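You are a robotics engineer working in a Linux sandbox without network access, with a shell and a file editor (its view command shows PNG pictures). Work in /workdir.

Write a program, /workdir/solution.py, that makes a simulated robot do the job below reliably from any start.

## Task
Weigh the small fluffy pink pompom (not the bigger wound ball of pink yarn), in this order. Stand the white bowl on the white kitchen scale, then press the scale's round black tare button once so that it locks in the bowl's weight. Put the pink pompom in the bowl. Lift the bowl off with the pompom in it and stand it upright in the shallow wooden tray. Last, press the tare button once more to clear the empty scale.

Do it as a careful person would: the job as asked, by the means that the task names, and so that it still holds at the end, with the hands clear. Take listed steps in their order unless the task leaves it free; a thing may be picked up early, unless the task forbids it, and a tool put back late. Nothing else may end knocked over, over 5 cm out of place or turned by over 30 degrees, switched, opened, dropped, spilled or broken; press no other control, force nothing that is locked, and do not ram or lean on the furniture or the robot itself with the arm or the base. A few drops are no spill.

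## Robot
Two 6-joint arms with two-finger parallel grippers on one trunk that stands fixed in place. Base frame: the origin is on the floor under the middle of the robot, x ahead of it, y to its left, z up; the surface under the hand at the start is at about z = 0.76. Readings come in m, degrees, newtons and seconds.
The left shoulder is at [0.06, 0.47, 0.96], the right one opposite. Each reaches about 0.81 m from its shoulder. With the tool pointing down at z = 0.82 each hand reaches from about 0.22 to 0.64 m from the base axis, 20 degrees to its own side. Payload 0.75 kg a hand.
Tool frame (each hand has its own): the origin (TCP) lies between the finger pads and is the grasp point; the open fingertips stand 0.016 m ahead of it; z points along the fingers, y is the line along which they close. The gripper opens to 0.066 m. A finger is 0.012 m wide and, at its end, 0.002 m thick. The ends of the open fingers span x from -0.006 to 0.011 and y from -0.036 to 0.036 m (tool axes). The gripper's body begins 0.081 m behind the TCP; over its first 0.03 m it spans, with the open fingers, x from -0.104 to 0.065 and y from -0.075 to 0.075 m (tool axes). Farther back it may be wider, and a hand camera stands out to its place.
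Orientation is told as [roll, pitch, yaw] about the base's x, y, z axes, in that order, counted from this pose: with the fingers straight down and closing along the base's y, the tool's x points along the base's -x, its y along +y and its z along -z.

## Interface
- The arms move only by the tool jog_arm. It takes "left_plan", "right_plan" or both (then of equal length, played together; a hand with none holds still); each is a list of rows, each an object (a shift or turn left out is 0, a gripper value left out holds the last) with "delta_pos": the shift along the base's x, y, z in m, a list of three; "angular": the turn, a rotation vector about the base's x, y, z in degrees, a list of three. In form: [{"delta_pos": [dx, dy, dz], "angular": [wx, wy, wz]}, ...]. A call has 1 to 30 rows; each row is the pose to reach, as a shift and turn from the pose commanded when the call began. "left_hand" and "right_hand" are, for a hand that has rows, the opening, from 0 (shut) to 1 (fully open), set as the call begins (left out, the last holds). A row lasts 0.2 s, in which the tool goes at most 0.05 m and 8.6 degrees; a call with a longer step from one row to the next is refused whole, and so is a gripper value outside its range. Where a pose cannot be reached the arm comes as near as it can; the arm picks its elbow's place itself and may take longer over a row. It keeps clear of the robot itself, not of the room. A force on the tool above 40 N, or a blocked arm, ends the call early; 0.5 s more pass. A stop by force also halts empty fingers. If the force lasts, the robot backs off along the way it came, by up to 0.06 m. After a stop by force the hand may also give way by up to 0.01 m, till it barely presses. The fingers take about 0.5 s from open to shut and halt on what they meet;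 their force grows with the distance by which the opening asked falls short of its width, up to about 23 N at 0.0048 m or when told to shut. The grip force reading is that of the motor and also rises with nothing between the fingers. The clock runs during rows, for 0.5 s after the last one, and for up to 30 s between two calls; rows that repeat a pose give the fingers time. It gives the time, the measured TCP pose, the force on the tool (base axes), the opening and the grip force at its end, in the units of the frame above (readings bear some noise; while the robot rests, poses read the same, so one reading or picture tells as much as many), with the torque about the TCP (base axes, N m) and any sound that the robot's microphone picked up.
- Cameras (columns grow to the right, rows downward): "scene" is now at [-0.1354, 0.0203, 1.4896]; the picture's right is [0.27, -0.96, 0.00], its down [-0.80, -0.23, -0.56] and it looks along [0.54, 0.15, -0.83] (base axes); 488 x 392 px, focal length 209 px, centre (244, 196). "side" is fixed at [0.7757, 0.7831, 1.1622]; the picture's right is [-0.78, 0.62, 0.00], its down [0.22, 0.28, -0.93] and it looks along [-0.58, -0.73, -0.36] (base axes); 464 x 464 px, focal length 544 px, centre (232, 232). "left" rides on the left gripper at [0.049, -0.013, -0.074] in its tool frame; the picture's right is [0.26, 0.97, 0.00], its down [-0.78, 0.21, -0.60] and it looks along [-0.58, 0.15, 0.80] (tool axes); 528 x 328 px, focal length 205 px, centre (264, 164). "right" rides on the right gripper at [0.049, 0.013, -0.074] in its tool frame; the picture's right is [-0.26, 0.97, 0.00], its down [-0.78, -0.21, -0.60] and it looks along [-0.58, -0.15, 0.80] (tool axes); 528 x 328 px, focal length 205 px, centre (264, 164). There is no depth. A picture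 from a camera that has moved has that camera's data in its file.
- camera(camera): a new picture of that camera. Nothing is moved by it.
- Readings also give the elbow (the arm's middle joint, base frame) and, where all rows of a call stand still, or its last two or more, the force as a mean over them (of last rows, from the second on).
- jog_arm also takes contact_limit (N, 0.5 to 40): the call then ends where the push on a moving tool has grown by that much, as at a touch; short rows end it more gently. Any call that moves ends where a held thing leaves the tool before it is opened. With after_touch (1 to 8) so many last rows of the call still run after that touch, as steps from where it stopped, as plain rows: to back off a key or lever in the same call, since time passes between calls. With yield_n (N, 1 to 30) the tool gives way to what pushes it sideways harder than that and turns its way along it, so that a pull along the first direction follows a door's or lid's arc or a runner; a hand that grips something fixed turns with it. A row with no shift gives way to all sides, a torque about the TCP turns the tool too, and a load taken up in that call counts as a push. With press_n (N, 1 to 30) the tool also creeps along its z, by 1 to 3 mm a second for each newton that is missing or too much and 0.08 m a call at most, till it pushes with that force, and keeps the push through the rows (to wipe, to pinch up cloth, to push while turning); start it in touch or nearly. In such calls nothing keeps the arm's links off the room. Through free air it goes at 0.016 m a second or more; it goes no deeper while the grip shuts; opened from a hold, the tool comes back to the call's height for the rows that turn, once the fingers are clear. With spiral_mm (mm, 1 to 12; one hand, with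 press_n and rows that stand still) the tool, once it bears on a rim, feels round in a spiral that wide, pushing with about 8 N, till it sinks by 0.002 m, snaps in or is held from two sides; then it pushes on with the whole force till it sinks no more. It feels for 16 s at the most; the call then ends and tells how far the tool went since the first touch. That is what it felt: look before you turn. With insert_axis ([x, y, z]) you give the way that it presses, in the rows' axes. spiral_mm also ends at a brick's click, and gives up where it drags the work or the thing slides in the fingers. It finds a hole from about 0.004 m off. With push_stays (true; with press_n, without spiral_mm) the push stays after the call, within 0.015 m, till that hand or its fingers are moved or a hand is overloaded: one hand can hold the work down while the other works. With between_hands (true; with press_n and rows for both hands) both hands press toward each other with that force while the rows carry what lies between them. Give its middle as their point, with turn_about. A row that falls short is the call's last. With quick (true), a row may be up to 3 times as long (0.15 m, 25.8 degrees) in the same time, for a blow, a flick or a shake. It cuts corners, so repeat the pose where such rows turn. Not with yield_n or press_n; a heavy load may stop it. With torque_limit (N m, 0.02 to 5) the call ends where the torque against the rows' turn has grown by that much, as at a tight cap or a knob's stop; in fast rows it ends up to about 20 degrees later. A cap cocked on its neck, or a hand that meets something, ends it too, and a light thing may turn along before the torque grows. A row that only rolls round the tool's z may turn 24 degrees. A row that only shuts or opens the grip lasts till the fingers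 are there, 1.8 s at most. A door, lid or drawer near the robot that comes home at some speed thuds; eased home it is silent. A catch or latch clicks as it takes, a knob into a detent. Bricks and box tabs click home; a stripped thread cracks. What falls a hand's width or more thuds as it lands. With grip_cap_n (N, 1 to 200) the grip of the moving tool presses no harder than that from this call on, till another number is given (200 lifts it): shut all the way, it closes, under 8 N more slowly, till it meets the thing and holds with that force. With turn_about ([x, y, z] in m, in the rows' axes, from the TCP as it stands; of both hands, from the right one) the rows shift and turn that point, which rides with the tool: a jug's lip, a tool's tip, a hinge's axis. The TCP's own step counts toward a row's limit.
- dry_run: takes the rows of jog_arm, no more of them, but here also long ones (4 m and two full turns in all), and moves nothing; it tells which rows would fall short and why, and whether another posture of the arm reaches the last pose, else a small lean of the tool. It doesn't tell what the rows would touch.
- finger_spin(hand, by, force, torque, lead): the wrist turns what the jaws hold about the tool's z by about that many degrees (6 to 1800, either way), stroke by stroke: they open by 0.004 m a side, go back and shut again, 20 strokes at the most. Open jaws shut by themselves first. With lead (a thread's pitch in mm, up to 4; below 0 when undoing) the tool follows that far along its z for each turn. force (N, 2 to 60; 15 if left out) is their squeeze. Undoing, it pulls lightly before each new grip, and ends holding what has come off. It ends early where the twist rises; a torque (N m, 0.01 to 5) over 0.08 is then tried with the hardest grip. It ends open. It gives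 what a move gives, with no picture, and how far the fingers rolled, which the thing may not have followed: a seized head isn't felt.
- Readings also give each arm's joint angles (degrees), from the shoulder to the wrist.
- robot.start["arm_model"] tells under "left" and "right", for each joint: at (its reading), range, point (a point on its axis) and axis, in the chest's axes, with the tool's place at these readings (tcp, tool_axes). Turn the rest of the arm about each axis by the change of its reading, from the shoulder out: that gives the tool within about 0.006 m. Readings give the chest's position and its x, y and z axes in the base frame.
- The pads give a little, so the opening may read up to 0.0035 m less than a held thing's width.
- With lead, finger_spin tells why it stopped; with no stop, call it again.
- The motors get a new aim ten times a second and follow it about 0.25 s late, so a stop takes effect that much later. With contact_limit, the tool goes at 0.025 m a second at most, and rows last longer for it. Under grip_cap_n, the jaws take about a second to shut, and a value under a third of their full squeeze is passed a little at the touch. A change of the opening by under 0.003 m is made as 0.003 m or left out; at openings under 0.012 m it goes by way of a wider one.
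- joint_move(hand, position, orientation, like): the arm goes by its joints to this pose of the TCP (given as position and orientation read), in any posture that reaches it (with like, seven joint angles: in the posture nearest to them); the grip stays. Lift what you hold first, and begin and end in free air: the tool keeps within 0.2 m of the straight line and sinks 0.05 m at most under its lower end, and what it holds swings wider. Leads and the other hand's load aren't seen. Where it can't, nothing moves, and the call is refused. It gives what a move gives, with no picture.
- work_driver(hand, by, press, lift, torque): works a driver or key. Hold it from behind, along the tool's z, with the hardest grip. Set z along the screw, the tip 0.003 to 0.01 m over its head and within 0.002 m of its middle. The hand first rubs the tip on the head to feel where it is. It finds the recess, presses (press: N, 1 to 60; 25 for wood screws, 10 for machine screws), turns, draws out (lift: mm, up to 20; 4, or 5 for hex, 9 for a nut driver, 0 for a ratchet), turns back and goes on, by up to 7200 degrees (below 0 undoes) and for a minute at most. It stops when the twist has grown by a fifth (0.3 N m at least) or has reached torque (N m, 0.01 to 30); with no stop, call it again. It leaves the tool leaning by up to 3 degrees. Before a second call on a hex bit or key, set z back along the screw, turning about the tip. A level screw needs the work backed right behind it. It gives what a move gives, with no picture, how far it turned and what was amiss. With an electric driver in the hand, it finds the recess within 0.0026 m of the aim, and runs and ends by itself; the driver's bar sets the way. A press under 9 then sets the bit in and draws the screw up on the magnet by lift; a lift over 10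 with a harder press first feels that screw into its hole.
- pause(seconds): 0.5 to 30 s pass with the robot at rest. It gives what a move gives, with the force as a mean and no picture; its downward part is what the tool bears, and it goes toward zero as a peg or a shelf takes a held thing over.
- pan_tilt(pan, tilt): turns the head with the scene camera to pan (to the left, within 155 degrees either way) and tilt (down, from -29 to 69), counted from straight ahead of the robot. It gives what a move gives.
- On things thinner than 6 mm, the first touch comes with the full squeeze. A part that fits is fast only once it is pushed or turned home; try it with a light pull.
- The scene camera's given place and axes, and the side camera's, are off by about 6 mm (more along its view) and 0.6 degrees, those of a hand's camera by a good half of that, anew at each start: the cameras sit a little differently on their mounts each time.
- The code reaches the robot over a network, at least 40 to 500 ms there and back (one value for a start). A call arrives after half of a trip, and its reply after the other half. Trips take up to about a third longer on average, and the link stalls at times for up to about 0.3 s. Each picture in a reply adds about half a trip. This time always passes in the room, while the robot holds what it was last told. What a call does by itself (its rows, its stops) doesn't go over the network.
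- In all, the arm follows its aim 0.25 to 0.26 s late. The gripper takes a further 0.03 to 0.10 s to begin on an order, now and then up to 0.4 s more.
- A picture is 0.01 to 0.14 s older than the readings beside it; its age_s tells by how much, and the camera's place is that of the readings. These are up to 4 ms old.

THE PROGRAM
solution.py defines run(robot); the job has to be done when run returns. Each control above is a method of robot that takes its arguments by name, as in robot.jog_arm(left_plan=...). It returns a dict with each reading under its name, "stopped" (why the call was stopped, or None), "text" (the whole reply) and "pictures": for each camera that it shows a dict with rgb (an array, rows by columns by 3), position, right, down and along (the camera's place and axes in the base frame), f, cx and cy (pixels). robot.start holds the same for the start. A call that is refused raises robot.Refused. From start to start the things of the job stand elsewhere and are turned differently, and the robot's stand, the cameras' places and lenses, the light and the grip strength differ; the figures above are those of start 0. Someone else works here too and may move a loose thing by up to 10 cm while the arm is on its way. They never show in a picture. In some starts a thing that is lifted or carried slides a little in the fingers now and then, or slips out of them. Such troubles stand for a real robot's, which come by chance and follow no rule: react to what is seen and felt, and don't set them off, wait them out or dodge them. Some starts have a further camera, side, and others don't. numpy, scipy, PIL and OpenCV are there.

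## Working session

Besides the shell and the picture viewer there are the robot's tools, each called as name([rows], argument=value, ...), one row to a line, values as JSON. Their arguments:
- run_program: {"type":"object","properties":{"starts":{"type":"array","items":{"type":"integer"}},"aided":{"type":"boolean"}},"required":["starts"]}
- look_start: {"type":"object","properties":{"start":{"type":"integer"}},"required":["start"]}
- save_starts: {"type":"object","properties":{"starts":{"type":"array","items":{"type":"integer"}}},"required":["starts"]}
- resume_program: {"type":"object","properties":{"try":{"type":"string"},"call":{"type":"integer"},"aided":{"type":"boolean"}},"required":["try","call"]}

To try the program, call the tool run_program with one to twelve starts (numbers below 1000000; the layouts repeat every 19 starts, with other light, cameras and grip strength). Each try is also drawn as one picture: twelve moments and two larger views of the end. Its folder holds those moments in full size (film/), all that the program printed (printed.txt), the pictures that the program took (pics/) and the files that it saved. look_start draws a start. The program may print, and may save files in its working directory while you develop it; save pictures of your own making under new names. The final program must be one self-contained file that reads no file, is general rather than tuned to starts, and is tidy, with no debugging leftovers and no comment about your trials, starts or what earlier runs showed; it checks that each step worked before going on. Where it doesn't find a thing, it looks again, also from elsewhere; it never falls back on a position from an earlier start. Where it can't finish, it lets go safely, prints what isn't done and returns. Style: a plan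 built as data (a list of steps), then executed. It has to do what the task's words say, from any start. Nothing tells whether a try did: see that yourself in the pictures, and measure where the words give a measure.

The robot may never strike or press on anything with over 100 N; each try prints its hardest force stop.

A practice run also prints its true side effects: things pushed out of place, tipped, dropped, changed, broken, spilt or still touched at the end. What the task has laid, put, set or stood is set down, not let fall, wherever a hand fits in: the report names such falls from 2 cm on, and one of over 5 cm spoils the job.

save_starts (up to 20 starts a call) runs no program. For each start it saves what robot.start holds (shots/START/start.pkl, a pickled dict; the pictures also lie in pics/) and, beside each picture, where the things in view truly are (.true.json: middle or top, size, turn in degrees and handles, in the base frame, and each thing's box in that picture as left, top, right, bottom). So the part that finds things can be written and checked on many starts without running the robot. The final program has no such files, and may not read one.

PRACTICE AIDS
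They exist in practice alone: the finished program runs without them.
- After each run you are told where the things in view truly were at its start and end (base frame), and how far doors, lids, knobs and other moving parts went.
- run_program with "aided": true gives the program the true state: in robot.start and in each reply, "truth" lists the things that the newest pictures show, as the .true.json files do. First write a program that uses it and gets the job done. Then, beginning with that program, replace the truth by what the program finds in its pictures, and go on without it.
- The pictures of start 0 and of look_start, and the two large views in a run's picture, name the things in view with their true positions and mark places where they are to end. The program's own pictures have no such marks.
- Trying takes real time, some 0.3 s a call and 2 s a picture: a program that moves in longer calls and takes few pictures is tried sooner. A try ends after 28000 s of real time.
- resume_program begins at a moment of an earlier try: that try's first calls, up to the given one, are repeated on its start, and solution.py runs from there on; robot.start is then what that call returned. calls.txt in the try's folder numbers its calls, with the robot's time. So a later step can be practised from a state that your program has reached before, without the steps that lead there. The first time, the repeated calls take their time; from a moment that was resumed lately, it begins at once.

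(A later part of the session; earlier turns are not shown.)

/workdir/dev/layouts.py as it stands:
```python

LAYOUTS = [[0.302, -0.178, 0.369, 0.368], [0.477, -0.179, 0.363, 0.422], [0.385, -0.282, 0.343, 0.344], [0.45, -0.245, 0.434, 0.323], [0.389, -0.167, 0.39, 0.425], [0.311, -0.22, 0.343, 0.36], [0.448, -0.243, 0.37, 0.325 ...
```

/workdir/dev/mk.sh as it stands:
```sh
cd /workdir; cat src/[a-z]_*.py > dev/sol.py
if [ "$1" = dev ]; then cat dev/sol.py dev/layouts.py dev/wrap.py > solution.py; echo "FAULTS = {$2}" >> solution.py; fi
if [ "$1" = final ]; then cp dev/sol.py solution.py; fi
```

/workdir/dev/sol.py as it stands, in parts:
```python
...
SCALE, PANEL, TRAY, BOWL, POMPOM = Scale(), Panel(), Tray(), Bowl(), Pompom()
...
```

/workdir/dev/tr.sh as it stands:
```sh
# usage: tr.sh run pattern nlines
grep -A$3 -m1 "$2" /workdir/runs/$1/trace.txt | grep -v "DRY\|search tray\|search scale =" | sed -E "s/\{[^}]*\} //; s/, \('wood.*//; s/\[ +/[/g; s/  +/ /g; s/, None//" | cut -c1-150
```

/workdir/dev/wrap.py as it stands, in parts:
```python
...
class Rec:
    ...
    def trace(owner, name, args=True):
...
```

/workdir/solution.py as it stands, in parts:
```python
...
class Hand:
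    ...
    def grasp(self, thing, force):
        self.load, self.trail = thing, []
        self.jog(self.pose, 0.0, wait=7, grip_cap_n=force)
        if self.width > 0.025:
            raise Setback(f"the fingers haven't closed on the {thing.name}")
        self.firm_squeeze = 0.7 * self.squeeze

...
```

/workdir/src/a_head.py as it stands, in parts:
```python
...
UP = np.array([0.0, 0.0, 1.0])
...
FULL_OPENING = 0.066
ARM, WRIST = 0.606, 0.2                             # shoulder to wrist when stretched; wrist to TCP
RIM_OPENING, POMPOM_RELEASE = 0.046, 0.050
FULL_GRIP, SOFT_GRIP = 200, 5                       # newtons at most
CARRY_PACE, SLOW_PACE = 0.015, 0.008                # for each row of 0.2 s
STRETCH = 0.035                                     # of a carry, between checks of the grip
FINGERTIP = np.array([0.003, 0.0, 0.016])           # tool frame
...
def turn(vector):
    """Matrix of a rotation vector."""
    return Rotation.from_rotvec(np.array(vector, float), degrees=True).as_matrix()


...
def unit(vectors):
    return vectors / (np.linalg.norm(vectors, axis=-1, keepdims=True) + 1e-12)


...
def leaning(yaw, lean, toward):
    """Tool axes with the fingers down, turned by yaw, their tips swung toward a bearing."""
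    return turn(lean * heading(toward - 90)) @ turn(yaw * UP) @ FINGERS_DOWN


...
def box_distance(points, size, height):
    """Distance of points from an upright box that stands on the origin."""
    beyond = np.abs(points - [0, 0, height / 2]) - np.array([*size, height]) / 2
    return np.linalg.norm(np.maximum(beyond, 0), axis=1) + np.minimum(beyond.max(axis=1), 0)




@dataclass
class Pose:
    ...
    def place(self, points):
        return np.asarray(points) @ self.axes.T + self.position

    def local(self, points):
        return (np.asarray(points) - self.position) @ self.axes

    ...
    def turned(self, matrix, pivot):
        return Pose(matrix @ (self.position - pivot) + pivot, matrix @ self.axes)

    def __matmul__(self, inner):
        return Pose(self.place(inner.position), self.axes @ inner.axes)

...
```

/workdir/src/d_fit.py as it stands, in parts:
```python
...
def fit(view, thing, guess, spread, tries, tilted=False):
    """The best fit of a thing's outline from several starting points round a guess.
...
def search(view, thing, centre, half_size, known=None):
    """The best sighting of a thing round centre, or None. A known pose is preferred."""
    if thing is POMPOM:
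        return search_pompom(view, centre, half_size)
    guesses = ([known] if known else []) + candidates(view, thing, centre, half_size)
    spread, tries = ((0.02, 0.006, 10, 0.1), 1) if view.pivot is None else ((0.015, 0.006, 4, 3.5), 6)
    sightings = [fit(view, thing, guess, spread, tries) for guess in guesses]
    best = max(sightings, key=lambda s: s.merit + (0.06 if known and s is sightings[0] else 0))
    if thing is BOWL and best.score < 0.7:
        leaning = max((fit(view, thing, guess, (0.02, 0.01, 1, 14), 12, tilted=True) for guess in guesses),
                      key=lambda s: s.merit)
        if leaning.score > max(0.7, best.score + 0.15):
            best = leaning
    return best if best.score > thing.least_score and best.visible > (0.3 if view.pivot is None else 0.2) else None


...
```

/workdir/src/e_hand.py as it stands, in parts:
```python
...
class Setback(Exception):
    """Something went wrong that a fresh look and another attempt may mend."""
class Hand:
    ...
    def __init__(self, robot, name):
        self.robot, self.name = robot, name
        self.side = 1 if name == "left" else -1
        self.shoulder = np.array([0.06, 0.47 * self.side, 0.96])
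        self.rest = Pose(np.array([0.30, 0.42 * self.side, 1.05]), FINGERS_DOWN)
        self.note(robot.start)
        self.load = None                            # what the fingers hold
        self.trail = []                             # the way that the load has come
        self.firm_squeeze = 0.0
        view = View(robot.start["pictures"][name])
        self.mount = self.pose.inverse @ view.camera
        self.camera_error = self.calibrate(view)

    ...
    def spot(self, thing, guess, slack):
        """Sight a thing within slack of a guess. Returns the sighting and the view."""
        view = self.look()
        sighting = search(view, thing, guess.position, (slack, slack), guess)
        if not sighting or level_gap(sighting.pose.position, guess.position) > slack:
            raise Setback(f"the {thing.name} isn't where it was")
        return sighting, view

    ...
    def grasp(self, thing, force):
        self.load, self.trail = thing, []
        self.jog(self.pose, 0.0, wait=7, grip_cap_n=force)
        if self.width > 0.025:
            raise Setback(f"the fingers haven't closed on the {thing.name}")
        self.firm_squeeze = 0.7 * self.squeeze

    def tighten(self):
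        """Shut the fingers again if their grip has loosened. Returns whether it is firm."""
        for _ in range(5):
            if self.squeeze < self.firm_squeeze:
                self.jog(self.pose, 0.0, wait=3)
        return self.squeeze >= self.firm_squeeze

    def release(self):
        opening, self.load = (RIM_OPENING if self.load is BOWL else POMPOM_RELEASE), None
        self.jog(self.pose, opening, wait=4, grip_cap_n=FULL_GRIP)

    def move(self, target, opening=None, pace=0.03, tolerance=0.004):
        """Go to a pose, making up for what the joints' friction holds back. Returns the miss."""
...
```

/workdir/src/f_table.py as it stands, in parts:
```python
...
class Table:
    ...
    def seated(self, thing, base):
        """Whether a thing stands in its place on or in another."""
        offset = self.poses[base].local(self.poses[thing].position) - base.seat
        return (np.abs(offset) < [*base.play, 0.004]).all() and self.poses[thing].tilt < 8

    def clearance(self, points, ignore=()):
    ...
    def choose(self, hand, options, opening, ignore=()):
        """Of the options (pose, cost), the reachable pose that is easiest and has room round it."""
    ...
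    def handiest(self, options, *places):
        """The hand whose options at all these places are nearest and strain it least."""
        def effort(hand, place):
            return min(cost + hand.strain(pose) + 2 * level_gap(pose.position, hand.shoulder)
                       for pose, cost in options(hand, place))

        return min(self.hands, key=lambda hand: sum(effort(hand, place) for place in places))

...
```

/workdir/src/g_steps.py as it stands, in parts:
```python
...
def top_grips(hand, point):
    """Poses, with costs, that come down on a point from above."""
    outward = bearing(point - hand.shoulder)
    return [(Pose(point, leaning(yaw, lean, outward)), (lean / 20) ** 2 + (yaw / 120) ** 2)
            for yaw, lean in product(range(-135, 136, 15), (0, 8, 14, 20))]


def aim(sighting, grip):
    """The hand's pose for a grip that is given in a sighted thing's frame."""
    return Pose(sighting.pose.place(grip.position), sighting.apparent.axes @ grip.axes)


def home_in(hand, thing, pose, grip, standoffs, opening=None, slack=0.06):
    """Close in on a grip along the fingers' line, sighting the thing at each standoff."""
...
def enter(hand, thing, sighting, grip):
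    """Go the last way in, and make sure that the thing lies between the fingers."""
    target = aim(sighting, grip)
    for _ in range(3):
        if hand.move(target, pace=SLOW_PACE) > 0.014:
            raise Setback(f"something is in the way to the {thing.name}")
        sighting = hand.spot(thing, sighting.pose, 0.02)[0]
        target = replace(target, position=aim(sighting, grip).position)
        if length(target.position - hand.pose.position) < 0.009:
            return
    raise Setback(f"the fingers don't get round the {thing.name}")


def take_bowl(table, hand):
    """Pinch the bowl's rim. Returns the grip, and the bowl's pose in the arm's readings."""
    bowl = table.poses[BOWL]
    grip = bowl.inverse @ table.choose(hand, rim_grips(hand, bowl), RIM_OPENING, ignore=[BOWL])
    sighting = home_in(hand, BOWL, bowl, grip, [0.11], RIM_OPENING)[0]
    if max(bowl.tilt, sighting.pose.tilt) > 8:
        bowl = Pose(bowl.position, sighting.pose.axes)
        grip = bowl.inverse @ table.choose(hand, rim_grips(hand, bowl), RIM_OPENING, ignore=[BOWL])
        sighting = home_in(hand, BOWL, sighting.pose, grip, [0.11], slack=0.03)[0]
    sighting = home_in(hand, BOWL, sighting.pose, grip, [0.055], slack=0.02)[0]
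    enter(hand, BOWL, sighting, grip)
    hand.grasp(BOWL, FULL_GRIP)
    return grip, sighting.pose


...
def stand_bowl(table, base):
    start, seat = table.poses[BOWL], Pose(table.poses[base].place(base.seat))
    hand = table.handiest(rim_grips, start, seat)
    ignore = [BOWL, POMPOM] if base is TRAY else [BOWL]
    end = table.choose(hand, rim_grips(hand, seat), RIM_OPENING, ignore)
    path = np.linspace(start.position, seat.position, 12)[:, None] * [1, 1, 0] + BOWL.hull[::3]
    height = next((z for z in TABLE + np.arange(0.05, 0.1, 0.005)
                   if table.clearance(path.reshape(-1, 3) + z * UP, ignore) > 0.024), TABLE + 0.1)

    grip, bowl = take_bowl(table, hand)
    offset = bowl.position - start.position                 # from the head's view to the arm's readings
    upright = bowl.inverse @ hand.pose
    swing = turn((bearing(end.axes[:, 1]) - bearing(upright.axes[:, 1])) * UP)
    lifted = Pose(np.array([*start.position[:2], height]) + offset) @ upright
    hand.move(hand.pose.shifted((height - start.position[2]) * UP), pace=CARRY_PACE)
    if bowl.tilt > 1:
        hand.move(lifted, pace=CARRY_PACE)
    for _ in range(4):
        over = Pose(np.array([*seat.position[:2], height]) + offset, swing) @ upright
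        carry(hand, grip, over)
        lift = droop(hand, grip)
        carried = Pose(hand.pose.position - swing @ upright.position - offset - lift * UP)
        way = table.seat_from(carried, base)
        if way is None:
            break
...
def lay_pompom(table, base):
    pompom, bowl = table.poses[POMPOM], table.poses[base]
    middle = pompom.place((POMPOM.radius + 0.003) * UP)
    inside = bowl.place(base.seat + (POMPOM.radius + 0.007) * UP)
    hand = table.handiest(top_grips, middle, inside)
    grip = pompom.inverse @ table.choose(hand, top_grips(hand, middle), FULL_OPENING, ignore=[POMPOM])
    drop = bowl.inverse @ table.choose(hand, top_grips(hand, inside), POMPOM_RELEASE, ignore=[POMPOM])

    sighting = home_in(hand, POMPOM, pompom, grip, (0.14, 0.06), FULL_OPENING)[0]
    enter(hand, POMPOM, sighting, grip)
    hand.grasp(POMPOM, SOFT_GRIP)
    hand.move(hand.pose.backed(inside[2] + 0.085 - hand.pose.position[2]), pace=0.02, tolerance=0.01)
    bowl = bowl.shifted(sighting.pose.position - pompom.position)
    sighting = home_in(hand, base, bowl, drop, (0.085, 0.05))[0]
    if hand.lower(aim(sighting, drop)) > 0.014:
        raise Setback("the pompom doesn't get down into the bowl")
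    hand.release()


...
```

```bash
cd /workdir && cp -r src src_bak_012 && python3 - <<'EOF'
import re
def sub(path, old, new):
    s = open(path).read()
    assert s.count(old) == 1, (path, old, s.count(old))
    open(path, 'w').write(s.replace(old, new))

sub('src/a_head.py', """beyond.max(axis=1), 0)




@dataclass""", """beyond.max(axis=1), 0)


@dataclass""")
sub('src/a_head.py', """RIM_OPENING, POMPOM_RELEASE = 0.046, 0.050
""", """RIM_OPENING, IN_BOWL_OPENING = 0.046, 0.050
""")
sub('src/d_fit.py', """        if leaning.score > max(0.7, best.score + 0.15):
            best = leaning
""", """        if tipped.score > max(0.7, best.score + 0.15):
            best = tipped
    if thing is BOWL and best.pose.tilt < LEAST_TILT:
        best = replace(best, pose=Pose(best.pose.place(BOWL.height * UP) - BOWL.height * UP))
""")
sub('src/d_fit.py', """        leaning = max((fit(view, thing, guess, (0.02, 0.01, 1, 14), 12, tilted=True) for guess in guesses),
                      key=lambda s: s.merit)
""", """        tipped = max((fit(view, thing, guess, (0.02, 0.01, 1, 14), 12, tilted=True) for guess in guesses),
                     key=lambda s: s.merit)
""")
sub('src/a_head.py', """STRETCH = 0.035 """, """LEAST_TILT = 10                                     # below this the bowl counts as upright
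STRETCH = 0.035 """)
sub('src/e_hand.py', "else POMPOM_RELEASE)", "else IN_BOWL_OPENING)")
sub('src/e_hand.py', """        self.firm_squeeze = 0.0
""", """        self.firm_squeeze = self.firm_width = 0.0   # the least that a good grip reads
""")
sub('src/e_hand.py', """        self.firm_squeeze = 0.7 * self.squeeze
""", """        self.firm_squeeze, self.firm_width = 0.7 * self.squeeze, 0.65 * self.width
""")
sub('src/e_hand.py', """        return self.squeeze >= self.firm_squeeze
""", """        return self.squeeze >= self.firm_squeeze and self.width >= self.firm_width
""")
sub('src/f_table.py', """        offset = self.poses[base].local(self.poses[thing].position) - base.seat
        return (np.abs(offset) < [*base.play, 0.004]).all() and self.poses[thing].tilt < 8
""", """        if thing not in self.poses:
            return False
        offset = self.poses[base].local(self.poses[thing].position) - base.seat
        return (np.abs(offset[:2]) < base.play).all() and self.poses[thing].tilt < LEAST_TILT
""")
sub('src/g_steps.py', """    if max(bowl.tilt, sighting.pose.tilt) > 8:
""", """    if max(bowl.tilt, sighting.pose.tilt) >= LEAST_TILT:
""")
sub('src/g_steps.py', """    ignore = [BOWL, POMPOM] if base is TRAY else [BOWL]
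""", """    ignore = [BOWL, POMPOM] if table.seated(POMPOM, BOWL) else [BOWL]
""")
sub('src/g_steps.py', """    if bowl.tilt > 1:
""", """    if bowl.tilt >= LEAST_TILT:
""")
sub('src/g_steps.py', """    middle = pompom.place((POMPOM.radius + 0.003) * UP)
    inside = bowl.place(base.seat + (POMPOM.radius + 0.007) * UP)
    hand = table.handiest(top_grips, middle, inside)
    grip = pompom.inverse @ table.choose(hand, top_grips(hand, middle), FULL_OPENING, ignore=[POMPOM])
    drop = bowl.inverse @ table.choose(hand, top_grips(hand, inside), POMPOM_RELEASE, ignore=[POMPOM])

    sighting = home_in(hand, POMPOM, pompom, grip, (0.14, 0.06), FULL_OPENING)[0]
""", """    opening, above = (IN_BOWL_OPENING, 0.010) if table.seated(POMPOM, base) else (FULL_OPENING, 0.003)
    middle = pompom.place((POMPOM.radius + above) * UP)
    inside = bowl.place(base.seat + (POMPOM.radius + above + 0.004) * UP)
    hand = table.handiest(top_grips, middle, inside)
    grip = pompom.inverse @ table.choose(hand, top_grips(hand, middle), opening, ignore=[POMPOM])
    drop = bowl.inverse @ table.choose(hand, top_grips(hand, inside), IN_BOWL_OPENING, ignore=[POMPOM])

    sighting = home_in(hand, POMPOM, pompom, grip, (0.14, 0.06), opening)[0]
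""")
sub('src/g_steps.py', """    target = aim(sighting, grip)
    for _ in range(3):
        if hand.move(target, pace=SLOW_PACE) > 0.014:
            raise Setback(f"something is in the way to the {thing.name}")
        sighting = hand.spot(thing, sighting.pose, 0.02)[0]
        target = replace(target, position=aim(sighting, grip).position)
""", """    target = aim(sighting, grip)
    for _ in range(2):
        if hand.move(target, pace=SLOW_PACE) > 0.014:
            raise Setback(f"something is in the way to the {thing.name}")
        target = replace(target, position=aim(hand.spot(thing, sighting.pose, 0.02)[0], grip).position)
""")
EOF
grep -n "POMPOM_RELEASE" src/*.py; python3 - <<'EOF'
import re,glob
# how often did enter need more than one round?
for d in sorted(glob.glob('/workdir/runs/0*/trace.txt')):
    T=open(d).read()
    if "get round" in T: print(d)
EOF
cat dev/lib.py | head -50
```

```text
/workdir/runs/012_start10/trace.txt
import pickle,json,glob,sys,numpy as np,cv2
from scipy.spatial.transform import Rotation as Rot
sys.path.insert(0,'/workdir/dev')
from mont import mont
def load(s):
    d=pickle.load(open(f'/workdir/shots/{s}/start.pkl','rb'))
    th=[]
    for f in sorted(glob.glob(f'/workdir/shots/{s}/pics/*.true.json')): th+=json.load(open(f))['things']
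    return d,tr(th)
def tr(th):
    T={}
    for t in th:
        if t['name']=='pompom' and t['top_z']-t['centre'][2]>0.026: continue
        if 'centre' in t: T[t['name']]=t
    return T
def proj(p,X):
    R=np.array([p['right'],p['down'],p['along']]); c=(np.asarray(X)-p['position'])@R.T
    return np.stack([p['cx']+p['f']*c[...,0]/c[...,2],p['cy']+p['f']*c[...,1]/c[...,2]],-1)
def Rz(d): return Rot.from_euler('z',d,degrees=True).as_matrix()
def circ(c,r,n=60):
    a=np.linspace(0,2*np.pi,n); return np.array(c)+np.stack([r*np.cos(a),r*np.sin(a),0*a],1)
def rect(c,w,h,yaw,z):
    P=np.array([[-w/2,-h/2,0],[w/2,-h/2,0],[w/2,h/2,0],[-w/2,h/2,0],[-w/2,-h/2,0]])@Rz(yaw).T+[c[0],c[1],z]
    return np.concatenate([np.linspace(P[i],P[i+1],10) for i in range(4)])
def models(T):
    o=[]
    if 'cereal bowl' in T:
        b=T['cereal bowl']; o.append(circ([*b['centre'][:2],b['foot_top_z'][1]],0.075))
    if 'kitchen scale' in T:
        s=T['kitchen scale']; o.append(rect(s['centre'],.17,.22,s['yaw'],.778))
    if 'kitchen scale tare button' in T: o.append(circ(T['kitchen scale tare button']['handles'][0],0.01))
    if 'wooden tray' in T:
        s=T['wooden tray']; o.append(rect(s['centre'],.26,.17,s['yaw'],.79))
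    if 'pompom' in T: o.append(circ(T['pompom']['centre'],0.02))
    return o
def draw(p,curves,k=2,col=(0,255,0),im=None):
    if im is None: im=cv2.resize(p['rgb'][...,::-1],None,fx=k,fy=k,interpolation=cv2.INTER_CUBIC)
    for c in curves:
        c=np.asarray(c); c=c[((c-p['position'])@np.array(p['along']))>0.01]
        if len(c)<2: continue
        u=proj(p,c)*k-0.5
        cv2.polylines(im,[np.round(np.clip(u,-1e4,1e4)*16).astype(np.int32)],False,col,1,cv2.LINE_AA,4)
    return im
def runpic(path):
    p=json.load(open(path.replace('.png','.json')))
    p={k:(np.array(v) if isinstance(v,list) else v) for k,v in p.items()}
    p['rgb']=cv2.imread(path)[...,::-1].copy(); return p
D0=np.diag([-1.,1,-1])
def Rof(o): return Rot.from_euler('xyz',o,degrees=True).as_matrix()@D0
def logs(pat='/workdir/runs/00[34]_*'):
```

```bash
cd /workdir && python3 - <<'EOF'
def sub(path, old, new):
    s = open(path).read()
    assert s.count(old) == 1, (path, old, s.count(old))
    open(path, 'w').write(s.replace(old, new))
sub('src/d_fit.py', """        best = replace(best, pose=Pose(best.pose.place(BOWL.height * UP) - BOWL.height * UP))
""", """        best.pose = best.pose.righted(best.pose.place(BOWL.height * UP) if view.pivot is None else view.pivot)
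""")
sub('src/a_head.py', """    def __matmul__(self, inner):
""", """    def righted(self, pivot):
        return self.turned(turn(self.tilt * unit(np.cross(self.axes[:, 2], UP))), pivot)

    def __matmul__(self, inner):
""")
import re,glob,collections
C=collections.Counter()
for d in sorted(glob.glob('/workdir/runs/0*/trace.txt')):
    if d.split('/')[-2]<'008': continue
    n=0
    for l in open(d):
        if 'PIC scene' in l: n=0
        elif 'PIC' in l: n+=1
        elif "_hand': 0.0, 'grip_cap_n'" in l: C[('B' if "200" in l.split('grip_cap_n')[1][:6] else 'P',n)]+=1
print(C)
EOF
bash dev/mk.sh dev "10:(2,0.12), 6:(3,0.25), 3:(2,0.05), 5:(2,0.135), 14:(3,0.22), 9:(1,0.15)"; python3 -c "import ast;ast.parse(open('solution.py').read())"; cat runs/012_start10/trace.txt | grep -n FAULT; for r in 2 3 6 7 8; do grep -A3 FAULT runs/012_start$r/trace.txt | cut -c1-160 | sed -n 2p; done
```

```text
Counter({('B', 3): 57, ('P', 3): 26, ('P', 4): 2})
110:  ## FAULT
36 t41 r d [ 9 31  1] [ 0  0 -1] {} -> [0.3602, -0.2811, 0.8623] F [-8.3, -4.8, 0.6] w 0.0099 33 ('B', [0.368, -0.211, 0.843], 3) 
75 t111 l d [  8 -74  -3] [-10  -8   0] {} -> [0.4368, 0.0676, 0.9141] F [-4.4, 5.8, 1.2] w 0.0117 3 ('B', [0.454, -0.002, 0.812], 0) 
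111 t133 l d [-11  32  -2] [0 0 3] {} -> [0.3437, 0.2788, 0.8624] F [11.7, -8.6, -8.3] w 0.0087 33 ('B', [0.392, 0.233, 0.846], 3) 
104 t117 l d [-4 33 -3] [ 0  0 -6] {} -> [0.417, 0.1906, 0.871] F [14.8, -9.5, -8.4] w 0.009 33 ('B', [0.416, 0.12, 0.852], 2) 
41 t41 r d [ 5 23  1] [0 0 0] {} -> [0.4046, -0.2374, 0.8646] F [-12.4, -6.8, -0.3] w 0.0092 33 ('B', [0.409, -0.164, 0.845], 7) 
```

run_program(starts=[10,6,3,5,14,9], aided=true)

```text
start 10: the program ran to its end; ended at 226 s after 177 calls; force stops 0; side effects: none; picture: runs/013_start10/film.png
truly, at the start (base frame, m): cereal bowl middle [0.39, -0.26, 0.794], turned -72.0 degrees; kitchen scale pan top [0.448, 0.0, 0.778], turned -90.0 degrees; kitchen scale tare button middle [0.344, -0.055, 0.779], slid to -0.0 (shut 0.0, open 0.002); pompom middle [0.424, 0.147, 0.78]; bowl top [0.39, -0.26, 0.768], turned -72.0 degrees; wooden tray top [0.32, 0.337, 0.763], turned 95.0 degrees; pompom tie middle [0.479, 0.147, 0.764]; kitchen scale middle [0.43, 0.0, 0.769], turned -90.0 degrees; wooden tray middle [0.32, 0.337, 0.775], turned 95.0 degrees; cream second upper arch middle [0.589, 0.21, 0.781], turned to 168.0 degrees (shut 0.0, open 180.0); cream second lower arch middle [0.589, 0.21, 0.772], turned to 168.0 degrees (shut 0.0, open 180.0); pompom middle [0.659, 0.148, 0.786]; pompom maker half middle [0.672, 0.214, 0.785], turned 1.0 degrees; pompom hanging loop middle [0.675, 0.099, 0.765]; pompom maker middle [0.672, 0.214, 0.768], turned 1.0 degrees; index card middle [0.525, -0.405, 0.761], turned -87.0 degrees
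truly, at the end (base frame, m): cereal bowl middle [0.321, 0.34, 0.798], turned -88.0 degrees; kitchen scale pan top [0.448, 0.0, 0.778], turned -90.0 degrees; kitchen scale tare button middle [0.344, -0.055, 0.779], slid to -0.0 (shut 0.0, open 0.002); pompom middle [0.312, 0.329, 0.793]; bowl top [0.321, 0.34, 0.772], turned -88.0 degrees; wooden tray top [0.32, 0.337, 0.763], turned 95.0 degrees; pompom tie middle [0.333, 0.348, 0.794]; wooden tray middle [0.32, 0.337, 0.775], turned 95.0 degrees; pompom maker half middle [0.55, 0.51, 0.785], turned -78.0 degrees; red first upper arch middle [0.544, 0.505, 0.782], turned to 0.0 degrees (shut 0.0, open 180.0); index card middle [0.525, -0.405, 0.761], turned -87.0 degrees; red first lower arch middle [0.544, 0.505, 0.771], turned to 0.0 degrees (shut 0.0, open 180.0); red second upper arch middle [0.556, 0.515, 0.782], turned to -0.0 degrees (shut 0.0, open 180.0); pompom maker middle [0.55, 0.51, 0.768], turned -78.0 degrees; ink pad middle [0.565, -0.55, 0.768], turned -90.0 degrees; rubber stamp middle [0.63, -0.445, 0.798], turned -84.0 degrees
truly, parts that move: kitchen scale tare button slides from 0 (shut) to 2 (open) mm: -0 at the start, -0 to 2 on the way, -0 at the end; cream second upper arch turns from 0 (shut) to 180 (open) degrees: 168 at the start, 168 to 168 on the way, 168 at the end; cream second lower arch turns from 0 (shut) to 180 (open) degrees: 168 at the start, 168 to 168 on the way, 168 at the end; red first upper arch turns from 0 (shut) to 180 (open) degrees: 0 at the start, 0 to 0 on the way, 0 at the end; red first lower arch turns from 0 (shut) to 180 (open) degrees: 0 at the start, 0 to 0 on the way, 0 at the end; orange first upper arch turns from 0 (shut) to 180 (open) degrees: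 0 at the start, 0 to 0 on the way, 0 at the end; yarn winder spindle turns from 0 (shut) to 360 (open) degrees: 0 at the start, 0 to 0 on the way, 0 at the end; orange first lower arch turns from 0 (shut) to 180 (open) degrees: 0 at the start, 0 to 0 on the way, 0 at the end
Done: stand the bowl on the scale.
Done: tare the scale with the bowl on it.
Trying to put the pompom in the bowl: the pompom has left the fingers.
Done: put the pompom in the bowl.
Trying to stand the bowl in the tray: the bowl hangs loose in the fingers.
Done: stand the bowl in the tray.
Done: clear the empty scale.

start 6: the program ran to its end; ended at 238 s after 197 calls; force stops 0; side effects: none; picture: runs/013_start6/film.png
truly, at the start (base frame, m): cereal bowl middle [0.448, -0.243, 0.794], turned 16.0 degrees; kitchen scale pan top [0.448, 0.0, 0.778], turned -90.0 degrees; kitchen scale tare button middle [0.344, -0.055, 0.779], slid to -0.0 (shut 0.0, open 0.002); pompom middle [0.424, 0.147, 0.78]; bowl top [0.448, -0.243, 0.768], turned 16.0 degrees; wooden tray top [0.37, 0.325, 0.763], turned 160.0 degrees; kitchen scale middle [0.43, 0.0, 0.769], turned -90.0 degrees; pompom tie middle [0.479, 0.147, 0.764]; wooden tray middle [0.37, 0.325, 0.775], turned 160.0 degrees; cream second upper arch middle [0.589, 0.21, 0.781], turned to 168.0 degrees (shut 0.0, open 180.0); cream second lower arch middle [0.589, 0.21, 0.772], turned to 168.0 degrees (shut 0.0, open 180.0); index card middle [0.525, -0.405, 0.761], turned -87.0 degrees; pompom middle [0.659, 0.148, 0.786]; loose yarn middle [0.657, -0.271, 0.773]; pompom maker half middle [0.672, 0.214, 0.785], turned 1.0 degrees; pompom hanging loop middle [0.675, 0.099, 0.765]
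truly, at the end (base frame, m): cereal bowl middle [0.347, 0.318, 0.798], turned -7.0 degrees; kitchen scale pan top [0.448, 0.0, 0.778], turned -90.0 degrees; pompom middle [0.364, 0.33, 0.793]; bowl top [0.347, 0.318, 0.772], turned -7.0 degrees; wooden tray top [0.37, 0.322, 0.763], turned 160.0 degrees; pompom tie middle [0.378, 0.308, 0.784]; wooden tray middle [0.37, 0.322, 0.775], turned 160.0 degrees; index card middle [0.525, -0.405, 0.761], turned -87.0 degrees; pompom maker half middle [0.55, 0.51, 0.785], turned -78.0 degrees; red first upper arch middle [0.544, 0.505, 0.782], turned to 0.0 degrees (shut 0.0, open 180.0); red first lower arch middle [0.544, 0.505, 0.771], turned to 0.0 degrees (shut 0.0, open 180.0); red second upper arch middle [0.556, 0.515, 0.782], turned to -0.0 degrees (shut 0.0, open 180.0); red second lower arch middle [0.556, 0.515, 0.771], turned to -0.0 degrees (shut 0.0, open 180.0); ink pad middle [0.565, -0.55, 0.768], turned -90.0 degrees; rubber stamp middle [0.63, -0.445, 0.798], turned -84.0 degrees; orange first upper arch middle [0.549, 0.654, 0.781], turned to 0.0 degrees (shut 0.0, open 180.0)
truly, parts that move: kitchen scale tare button slides from 0 (shut) to 2 (open) mm: -0 at the start, -0 to 2 on the way, -0 at the end; cream second upper arch turns from 0 (shut) to 180 (open) degrees: 168 at the start, 168 to 168 on the way, 168 at the end; cream second lower arch turns from 0 (shut) to 180 (open) degrees: 168 at the start, 168 to 168 on the way, 168 at the end; red first upper arch turns from 0 (shut) to 180 (open) degrees: 0 at the start, 0 to 0 on the way, 0 at the end; red first lower arch turns from 0 (shut) to 180 (open) degrees: 0 at the start, 0 to 0 on the way, 0 at the end; red second upper arch turns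 from 0 (shut) to 180 (open) degrees: -0 at the start, -0 to -0 on the way, -0 at the end; red second lower arch turns from 0 (shut) to 180 (open) degrees: -0 at the start, -0 to -0 on the way, -0 at the end; yarn winder spindle turns from 0 (shut) to 360 (open) degrees: 0 at the start, 0 to 0 on the way, 0 at the end
Trying to stand the bowl on the scale: the bowl isn't where it was.
Done: stand the bowl on the scale.
Done: tare the scale with the bowl on it.
Done: put the pompom in the bowl.
Trying to stand the bowl in the tray: the bowl hangs loose in the fingers.
Trying to stand the bowl in the tray: the bowl isn't where it was.
Done: stand the bowl in the tray.
Done: clear the empty scale.

start 3: the program ran to its end; ended at 243 s after 159 calls; force stops 0; side effects: none; picture: runs/013_start3/film.png
truly, at the start (base frame, m): cereal bowl middle [0.45, -0.245, 0.794], turned 177.0 degrees; kitchen scale pan top [0.448, 0.0, 0.778], turned -90.0 degrees; kitchen scale tare button middle [0.344, -0.055, 0.779], slid to -0.0 (shut 0.0, open 0.002); pompom middle [0.424, 0.147, 0.78]; bowl top [0.45, -0.245, 0.768], turned 177.0 degrees; wooden tray top [0.434, 0.323, 0.763], turned 155.0 degrees; kitchen scale middle [0.43, 0.0, 0.769], turned -90.0 degrees; pompom tie middle [0.479, 0.147, 0.764]; wooden tray middle [0.434, 0.323, 0.775], turned 155.0 degrees; index card middle [0.525, -0.405, 0.761], turned -87.0 degrees; loose yarn middle [0.657, -0.271, 0.773]; cream second upper arch middle [0.589, 0.21, 0.781], turned to 168.0 degrees (shut 0.0, open 180.0); cream second lower arch middle [0.589, 0.21, 0.772], turned to 168.0 degrees (shut 0.0, open 180.0); rubber stamp middle [0.63, -0.445, 0.798], turned -84.0 degrees; pompom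 middle [0.659, 0.148, 0.786]; pompom maker half middle [0.672, 0.214, 0.785], turned 1.0 degrees
truly, at the end (base frame, m): cereal bowl middle [0.435, 0.321, 0.798], turned -164.0 degrees; kitchen scale pan top [0.448, 0.0, 0.778], turned -90.0 degrees; kitchen scale tare button middle [0.344, -0.055, 0.779], slid to -0.0 (shut 0.0, open 0.002); pompom middle [0.432, 0.323, 0.792]; bowl top [0.435, 0.321, 0.772], turned -164.0 degrees; wooden tray top [0.434, 0.323, 0.763], turned 155.0 degrees; pompom tie middle [0.458, 0.366, 0.805]; wooden tray middle [0.434, 0.323, 0.775], turned 155.0 degrees; pompom maker half middle [0.55, 0.51, 0.785], turned -78.0 degrees; red first upper arch middle [0.544, 0.505, 0.782], turned to 0.0 degrees (shut 0.0, open 180.0); index card middle [0.525, -0.405, 0.761], turned -87.0 degrees; red first lower arch middle [0.544, 0.505, 0.771], turned to 0.0 degrees (shut 0.0, open 180.0); red second upper arch middle [0.556, 0.515, 0.782], turned to -0.0 degrees (shut 0.0, open 180.0); red second lower arch middle [0.556, 0.515, 0.771], turned to -0.0 degrees (shut 0.0, open 180.0); pompom maker middle [0.55, 0.51, 0.768], turned -78.0 degrees; ink pad middle [0.565, -0.55, 0.768], turned -90.0 degrees
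truly, parts that move: kitchen scale tare button slides from 0 (shut) to 2 (open) mm: -0 at the start, -0 to 2 on the way, -0 at the end; cream second upper arch turns from 0 (shut) to 180 (open) degrees: 168 at the start, 168 to 168 on the way, 168 at the end; cream second lower arch turns from 0 (shut) to 180 (open) degrees: 168 at the start, 168 to 168 on the way, 168 at the end; red first upper arch turns from 0 (shut) to 180 (open) degrees: 0 at the start, 0 to 0 on the way, 0 at the end; red first lower arch turns from 0 (shut) to 180 (open) degrees: 0 at the start, 0 to 0 on the way, 0 at the end; orange first upper arch turns from 0 (shut) to 180 (open) degrees: 0 at the start, 0 to 0 on the way, 0 at the end; yarn winder spindle turns from 0 (shut) to 360 (open) degrees: 0 at the start, 0 to 0 on the way, 0 at the end; yarn winder crank turns from 0 (shut) to 360 (open) degrees: 0 at the start, 0 to 0 on the way, 0 at the end
Done: stand the bowl on the scale.
Done: tare the scale with the bowl on it.
Trying to put the pompom in the bowl: the pompom has left the fingers.
Done: put the pompom in the bowl.
Done: stand the bowl in the tray.
Done: clear the empty scale.

start 5: the program ran to its end; ended at 235 s after 166 calls; force stops 0; side effects: none; picture: runs/013_start5/film.png
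truly, at the start (base frame, m): cereal bowl middle [0.311, -0.22, 0.794], turned 98.0 degrees; kitchen scale pan top [0.448, 0.0, 0.778], turned -90.0 degrees; kitchen scale tare button middle [0.344, -0.055, 0.779], slid to -0.0 (shut 0.0, open 0.002); pompom middle [0.424, 0.147, 0.78]; bowl top [0.311, -0.22, 0.768], turned 98.0 degrees; wooden tray top [0.343, 0.36, 0.763], turned 162.0 degrees; kitchen scale middle [0.43, 0.0, 0.769], turned -90.0 degrees; pompom tie middle [0.479, 0.147, 0.764]; wooden tray middle [0.343, 0.36, 0.775], turned 162.0 degrees; cream second upper arch middle [0.589, 0.21, 0.781], turned to 168.0 degrees (shut 0.0, open 180.0); cream second lower arch middle [0.589, 0.21, 0.772], turned to 168.0 degrees (shut 0.0, open 180.0); pompom middle [0.659, 0.148, 0.786]; pompom maker half middle [0.672, 0.214, 0.785], turned 1.0 degrees; pompom hanging loop middle [0.675, 0.099, 0.765]; index card middle [0.525, -0.405, 0.761], turned -87.0 degrees; pompom maker middle [0.672, 0.214, 0.768], turned 1.0 degrees
truly, at the end (base frame, m): cereal bowl middle [0.346, 0.363, 0.798], turned 102.0 degrees; kitchen scale pan top [0.448, 0.0, 0.778], turned -90.0 degrees; kitchen scale tare button middle [0.344, -0.055, 0.779], slid to -0.0 (shut 0.0, open 0.002); pompom middle [0.337, 0.356, 0.793]; bowl top [0.346, 0.363, 0.772], turned 102.0 degrees; wooden tray top [0.343, 0.36, 0.763], turned 162.0 degrees; pompom tie middle [0.355, 0.346, 0.784]; wooden tray middle [0.343, 0.36, 0.775], turned 162.0 degrees; pompom maker half middle [0.55, 0.51, 0.785], turned -78.0 degrees; red first upper arch middle [0.544, 0.505, 0.782], turned to 0.0 degrees (shut 0.0, open 180.0); index card middle [0.525, -0.405, 0.761], turned -87.0 degrees; red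 first lower arch middle [0.544, 0.505, 0.771], turned to 0.0 degrees (shut 0.0, open 180.0); ink pad middle [0.565, -0.55, 0.768], turned -90.0 degrees; rubber stamp middle [0.63, -0.445, 0.798], turned -84.0 degrees; orange first upper arch middle [0.549, 0.654, 0.781], turned to 0.0 degrees (shut 0.0, open 180.0); pompom maker half middle [0.565, 0.655, 0.785], turned -98.0 degrees
truly, parts that move: kitchen scale tare button slides from 0 (shut) to 2 (open) mm: -0 at the start, -0 to 2 on the way, -0 at the end; cream second upper arch turns from 0 (shut) to 180 (open) degrees: 168 at the start, 168 to 168 on the way, 168 at the end; cream second lower arch turns from 0 (shut) to 180 (open) degrees: 168 at the start, 168 to 168 on the way, 168 at the end; red first upper arch turns from 0 (shut) to 180 (open) degrees: 0 at the start, 0 to 0 on the way, 0 at the end; red first lower arch turns from 0 (shut) to 180 (open) degrees: 0 at the start, 0 to 0 on the way, 0 at the end; orange first upper arch turns from 0 (shut) to 180 (open) degrees: 0 at the start, 0 to 0 on the way, 0 at the end; yarn winder spindle turns from 0 (shut) to 360 (open) degrees: 0 at the start, 0 to 0 on the way, 0 at the end; red second upper arch turns from 0 (shut) to 180 (open) degrees: -0 at the start, -0 to -0 on the way, -0 at the end
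Done: stand the bowl on the scale.
Done: tare the scale with the bowl on it.
Trying to put the pompom in the bowl: the pompom has left the fingers.
Done: put the pompom in the bowl.
Done: stand the bowl in the tray.
Done: clear the empty scale.

start 14: the program ran to its end; ended at 232 s after 177 calls; force stops 0; side effects: none; picture: runs/013_start14/film.png
truly, at the start (base frame, m): cereal bowl middle [0.383, -0.323, 0.794], turned -91.0 degrees; kitchen scale pan top [0.448, 0.0, 0.778], turned -90.0 degrees; kitchen scale tare button middle [0.344, -0.055, 0.779], slid to -0.0 (shut 0.0, open 0.002); pompom middle [0.424, 0.147, 0.78]; bowl top [0.383, -0.323, 0.768], turned -91.0 degrees; wooden tray top [0.322, 0.384, 0.763], turned -89.0 degrees; kitchen scale middle [0.43, 0.0, 0.769], turned -90.0 degrees; pompom tie middle [0.479, 0.147, 0.764]; cream second upper arch middle [0.589, 0.21, 0.781], turned to 168.0 degrees (shut 0.0, open 180.0); cream second lower arch middle [0.589, 0.21, 0.772], turned to 168.0 degrees (shut 0.0, open 180.0); wooden tray middle [0.322, 0.384, 0.775], turned -89.0 degrees; index card middle [0.525, -0.405, 0.761], turned -87.0 degrees; pompom middle [0.659, 0.148, 0.786]; pompom hanging loop middle [0.675, 0.099, 0.765]; pompom maker half middle [0.672, 0.214, 0.785], turned 1.0 degrees; loose yarn middle [0.657, -0.271, 0.773]
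truly, at the end (base frame, m): cereal bowl middle [0.323, 0.398, 0.798], turned -79.0 degrees; kitchen scale pan top [0.448, 0.0, 0.778], turned -90.0 degrees; kitchen scale tare button middle [0.344, -0.055, 0.779], slid to -0.0 (shut 0.0, open 0.002); pompom middle [0.339, 0.392, 0.792]; bowl top [0.323, 0.398, 0.772], turned -79.0 degrees; wooden tray top [0.321, 0.389, 0.763], turned -89.0 degrees; pompom tie middle [0.336, 0.418, 0.778]; wooden tray middle [0.321, 0.389, 0.775], turned -89.0 degrees; pompom maker half middle [0.55, 0.51, 0.785], turned -78.0 degrees; index card middle [0.525, -0.405, 0.761], turned -87.0 degrees; red first upper arch middle [0.544, 0.505, 0.782], turned to 0.0 degrees (shut 0.0, open 180.0); red first lower arch middle [0.544, 0.505, 0.771], turned to 0.0 degrees (shut 0.0, open 180.0); ink pad middle [0.565, -0.55, 0.768], turned -90.0 degrees; rubber stamp middle [0.63, -0.445, 0.798], turned -84.0 degrees; orange first upper arch middle [0.549, 0.654, 0.781], turned to 0.0 degrees (shut 0.0, open 180.0); pompom maker half middle [0.565, 0.655, 0.785], turned -98.0 degrees
truly, parts that move: kitchen scale tare button slides from 0 (shut) to 2 (open) mm: -0 at the start, -0 to 1.6 on the way, -0 at the end; cream second upper arch turns from 0 (shut) to 180 (open) degrees: 168 at the start, 168 to 168 on the way, 168 at the end; cream second lower arch turns from 0 (shut) to 180 (open) degrees: 168 at the start, 168 to 168 on the way, 168 at the end; red first upper arch turns from 0 (shut) to 180 (open) degrees: 0 at the start, 0 to 0 on the way, 0 at the end; red first lower arch turns from 0 (shut) to 180 (open) degrees: 0 at the start, 0 to 0 on the way, 0 at the end; orange first upper arch turns from 0 (shut) to 180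 (open) degrees: 0 at the start, 0 to 0 on the way, 0 at the end; yarn winder spindle turns from 0 (shut) to 360 (open) degrees: 0 at the start, 0 to 0 on the way, 0 at the end; yarn winder crank turns from 0 (shut) to 360 (open) degrees: 0 at the start, 0 to 0 on the way, 0 at the end
Done: stand the bowl on the scale.
Done: tare the scale with the bowl on it.
Done: put the pompom in the bowl.
Trying to stand the bowl in the tray: the bowl has left the fingers.
Done: stand the bowl in the tray.
Done: clear the empty scale.

start 9: the program ran to its end; ended at 81 s after 78 calls; force stops 0; side effects: cereal bowl was let fall 4 cm into its place; picture: runs/013_start9/film.png
truly, at the start (base frame, m): cereal bowl middle [0.303, -0.265, 0.794], turned 167.0 degrees; kitchen scale pan top [0.448, 0.0, 0.778], turned -90.0 degrees; kitchen scale tare button middle [0.344, -0.055, 0.779], slid to -0.0 (shut 0.0, open 0.002); pompom middle [0.424, 0.147, 0.78]; bowl top [0.303, -0.265, 0.768], turned 167.0 degrees; wooden tray top [0.309, 0.255, 0.763], turned -92.0 degrees; index card middle [0.525, -0.405, 0.761], turned -87.0 degrees; kitchen scale middle [0.43, 0.0, 0.769], turned -90.0 degrees; wooden tray middle [0.309, 0.255, 0.775], turned -92.0 degrees; loose yarn middle [0.657, -0.271, 0.773]; pompom tie middle [0.479, 0.147, 0.764]; rubber stamp middle [0.63, -0.445, 0.798], turned -84.0 degrees; ink pad middle [0.565, -0.55, 0.768], turned -90.0 degrees; yarn winder spindle middle [0.725, -0.435, 0.83], turned to 0.0 degrees (shut 0.0, open 360.0); cream second upper arch middle [0.589, 0.21, 0.781], turned to 168.0 degrees (shut 0.0, open 180.0); cream second lower arch middle [0.589, 0.21, 0.772], turned to 168.0 degrees (shut 0.0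, open 180.0)
truly, at the end (base frame, m): cereal bowl middle [0.374, -0.136, 0.794], turned 158.0 degrees; kitchen scale pan top [0.448, 0.0, 0.778], turned -90.0 degrees; kitchen scale tare button middle [0.344, -0.055, 0.779], slid to -0.0 (shut 0.0, open 0.002); pompom middle [0.424, 0.147, 0.78]; bowl top [0.374, -0.136, 0.768], turned 158.0 degrees; wooden tray top [0.309, 0.255, 0.763], turned -92.0 degrees; wooden tray middle [0.309, 0.255, 0.775], turned -92.0 degrees; index card middle [0.525, -0.405, 0.761], turned -87.0 degrees; pompom maker half middle [0.55, 0.51, 0.785], turned -78.0 degrees; red first upper arch middle [0.544, 0.505, 0.782], turned to 0.0 degrees (shut 0.0, open 180.0); red first lower arch middle [0.544, 0.505, 0.771], turned to 0.0 degrees (shut 0.0, open 180.0); ink pad middle [0.565, -0.55, 0.768], turned -90.0 degrees; rubber stamp middle [0.63, -0.445, 0.798], turned -84.0 degrees; pompom tie middle [0.479, 0.147, 0.764]; orange first upper arch middle [0.549, 0.654, 0.781], turned to 0.0 degrees (shut 0.0, open 180.0); pompom maker half middle [0.565, 0.655, 0.785], turned -98.0 degrees
truly, parts that move: kitchen scale tare button slides from 0 (shut) to 2 (open) mm: -0 at the start, -0 to -0 on the way, -0 at the end; yarn winder spindle turns from 0 (shut) to 360 (open) degrees: 0 at the start, 0 to 0 on the way, 0 at the end; cream second upper arch turns from 0 (shut) to 180 (open) degrees: 168 at the start, 168 to 168 on the way, 168 at the end; cream second lower arch turns from 0 (shut) to 180 (open) degrees: 168 at the start, 168 to 168 on the way, 168 at the end; red first upper arch turns from 0 (shut) to 180 (open) degrees: 0 at the start, 0 to 0 on the way, 0 at the end; red first lower arch turns from 0 (shut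) to 180 (open) degrees: 0 at the start, 0 to 0 on the way, 0 at the end; orange first upper arch turns from 0 (shut) to 180 (open) degrees: 0 at the start, 0 to 0 on the way, 0 at the end
Trying to stand the bowl on the scale: the bowl has left the fingers.
Trying to stand the bowl on the scale: the bowl isn't where it was.
Trying to stand the bowl on the scale: the bowl isn't where it was.
Trying to stand the bowl on the scale: the bowl isn't where it was.
Trying to stand the bowl on the scale: the bowl isn't where it was.
Trying to stand the bowl on the scale: the bowl isn't where it was.
Not done: stand the bowl on the scale; tare the scale with the bowl on it; put the pompom in the bowl; stand the bowl in the tray; clear the empty scale.
```

```bash
cd /workdir && bash dev/tr.sh 013_start9 "FAULT" 45; ls runs/013_start9/pics | tr '\n' ' '
```

```text
 ## FAULT
28 t29 r d [8 20 0] [0 0 -1] -> [0.3608, -0.1945, 0.8583] F [-12.6, -9.8, -2.9] w 0.0105 33 ('B', [0.373, -0.125, 0.842], 2) 
29 t32 r d [0 0 0] [0 0 0] -> [0.3611, -0.1945, 0.858] F [0.4, -0.9, 0.0] w 0.0395 0 
30 t33 r d [0 0 0] [0 0 0] -> [0.3612, -0.1935, 0.8581] F [1.9, 0.9, 2.2] w 0.0 23 
 !! SETBACK the bowl has left the fingers
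31 t34 r d [-5 -21 68] [0 0 0] -> [0.3559, -0.2136, 0.9169] F [-3.1, -0.7, -9.8] w 0.0 22 
32 t36 r d [-56 -206 133] [-17 1 13] -> [0.3062, -0.4159, 1.0569] F [-1.6, 0.0, -9.4] w 0.0659 0 
34 PIC scene [('cere', [0.374, -0.136, 0.794], 0), ('pomp', [0.424, 0.147, 0.78])
 search bowl = S([0.3829 -0.1442 0.7664] yaw-0 tilt0 slant[-0. -0.] s0.73 v1.00)
 search pompom = S([0.4382 0.1425 0.76 ] yaw0 tilt0 slant[0. 0.] s0.94 v1.00)
 seated pompom bowl = False
 choose right = P([0.4393 -0.0698 0.829 ] [19. 0. -21.])
 choose right = P([0.3813 -0.2153 0.811 ] [19. 0. -5.])
37 t40 r d [72 165 -142] [17 -1 -6] -> [0.3707, -0.2566, 0.9215] F [-12.0, -6.9, -1.0] w 0.0459 0 
38 t41 r d [7 6 -6] [1 1 0] -> [0.3779, -0.2492, 0.9142] F [-11.7, -5.6, -0.4] w 0.0459 0 
39 PIC right [('cere', [0.374, -0.136, 0.794], 0), ('pomp', [0.424, 0.147, 0.78])
 search bowl = S([0.391 -0.1258 0.7844] yaw-4 tilt28 slant[0. 0.] s0.71 v0.39)
40 t44 r d [-49 -20 -26] [16 -22 0] -> [0.334, -0.2672, 0.8871] F [12.1, 3.6, -3.5] w 0.0459 0 
41 t45 r d [-5 -2 1] [0 0 -1] -> [0.3295, -0.2704, 0.8884] F [12.6, 3.9, -5.1] w 0.0459 0 
 choose right = P([0.3777 -0.227 0.7878] [35. -23. 1.])
43 t46 r d [17 0 7] [-4 -3 9] -> [0.3414, -0.2723, 0.8966] F [-12.0, -3.0, -0.2] w 0.0459 0 
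44 t47 r d [5 2 -1] [-1 0 1] -> [0.3472, -0.2703, 0.8959] F [-12.0, -3.5, 0.0] w 0.0459 0 
45 PIC right [('cere', [0.374, -0.136, 0.794], 0), ('pomp', [0.424, 0.147, 0.78])
 search bowl = S([0.37 -0.1601 0.7873] yaw0 tilt11 slant[0. 0.] s0.70 v0.51)
 !! SETBACK the bowl isn't where it was
46 t50 r d [-47 -149 154] [-34 22 -8] -> [0.303, -0.4144, 1.0448] F [-2.0, 0.4, -9.1] w 0.0659 0 
48 PIC scene [('cere', [0.374, -0.136, 0.794], 0), ('pomp', [0.424, 0.147, 0.78])
 search bowl = S([0.3857 -0.1444 0.766 ] yaw-0 tilt0 slant[0. -0.] s0.69 v1.00)
 search pompom = S([0.4382 0.1425 0.76 ] yaw0 tilt0 slant[0. 0.] s0.94 v1.00)
 seated pompom bowl = False
 choose right = P([0.4397 -0.0697 0.829 ] [19. 0. -21.])
 choose right = P([0.3833 -0.2154 0.811 ] [19. 0. -6.])
51 t54 r d [77 163 -130] [18 -2 -7] -> [0.3749, -0.2584, 0.9199] F [-10.8, -7.0, -1.3] w 0.0459 0 
52 t55 r d [5 7 -5] [1 0 0] -> [0.3802, -0.25, 0.9149] F [-9.5, -5.8, 0.5] w 0.0459 0 
53 PIC right [('cere', [0.374, -0.136, 0.794], 0), ('pomp', [0.424, 0.147, 0.78])
 search bowl = None
 !! SETBACK the bowl isn't where it was
000_left.json 000_left.png 000_right.json 000_right.png 000_scene.json 000_scene.png 000_side.json 000_side.png 005_scene.json 005_scene.png 011_right.json 011_right.png 018_right.json 018_right.png 022_right.json 022_right.png 027_right.json 027_right.png 040_scene.json 040_scene.png 045_right.json 045_right.png 052_right.json 052_right.png 056_scene.json 056_scene.png 061_right.json 061_right.png 065_scene.json 065_scene.png 070_right.json 070_right.png 074_scene.json 074_scene.png 079_right.json 079_right.png 083_scene.json 083_scene.png 088_right.json 088_right.png 
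```

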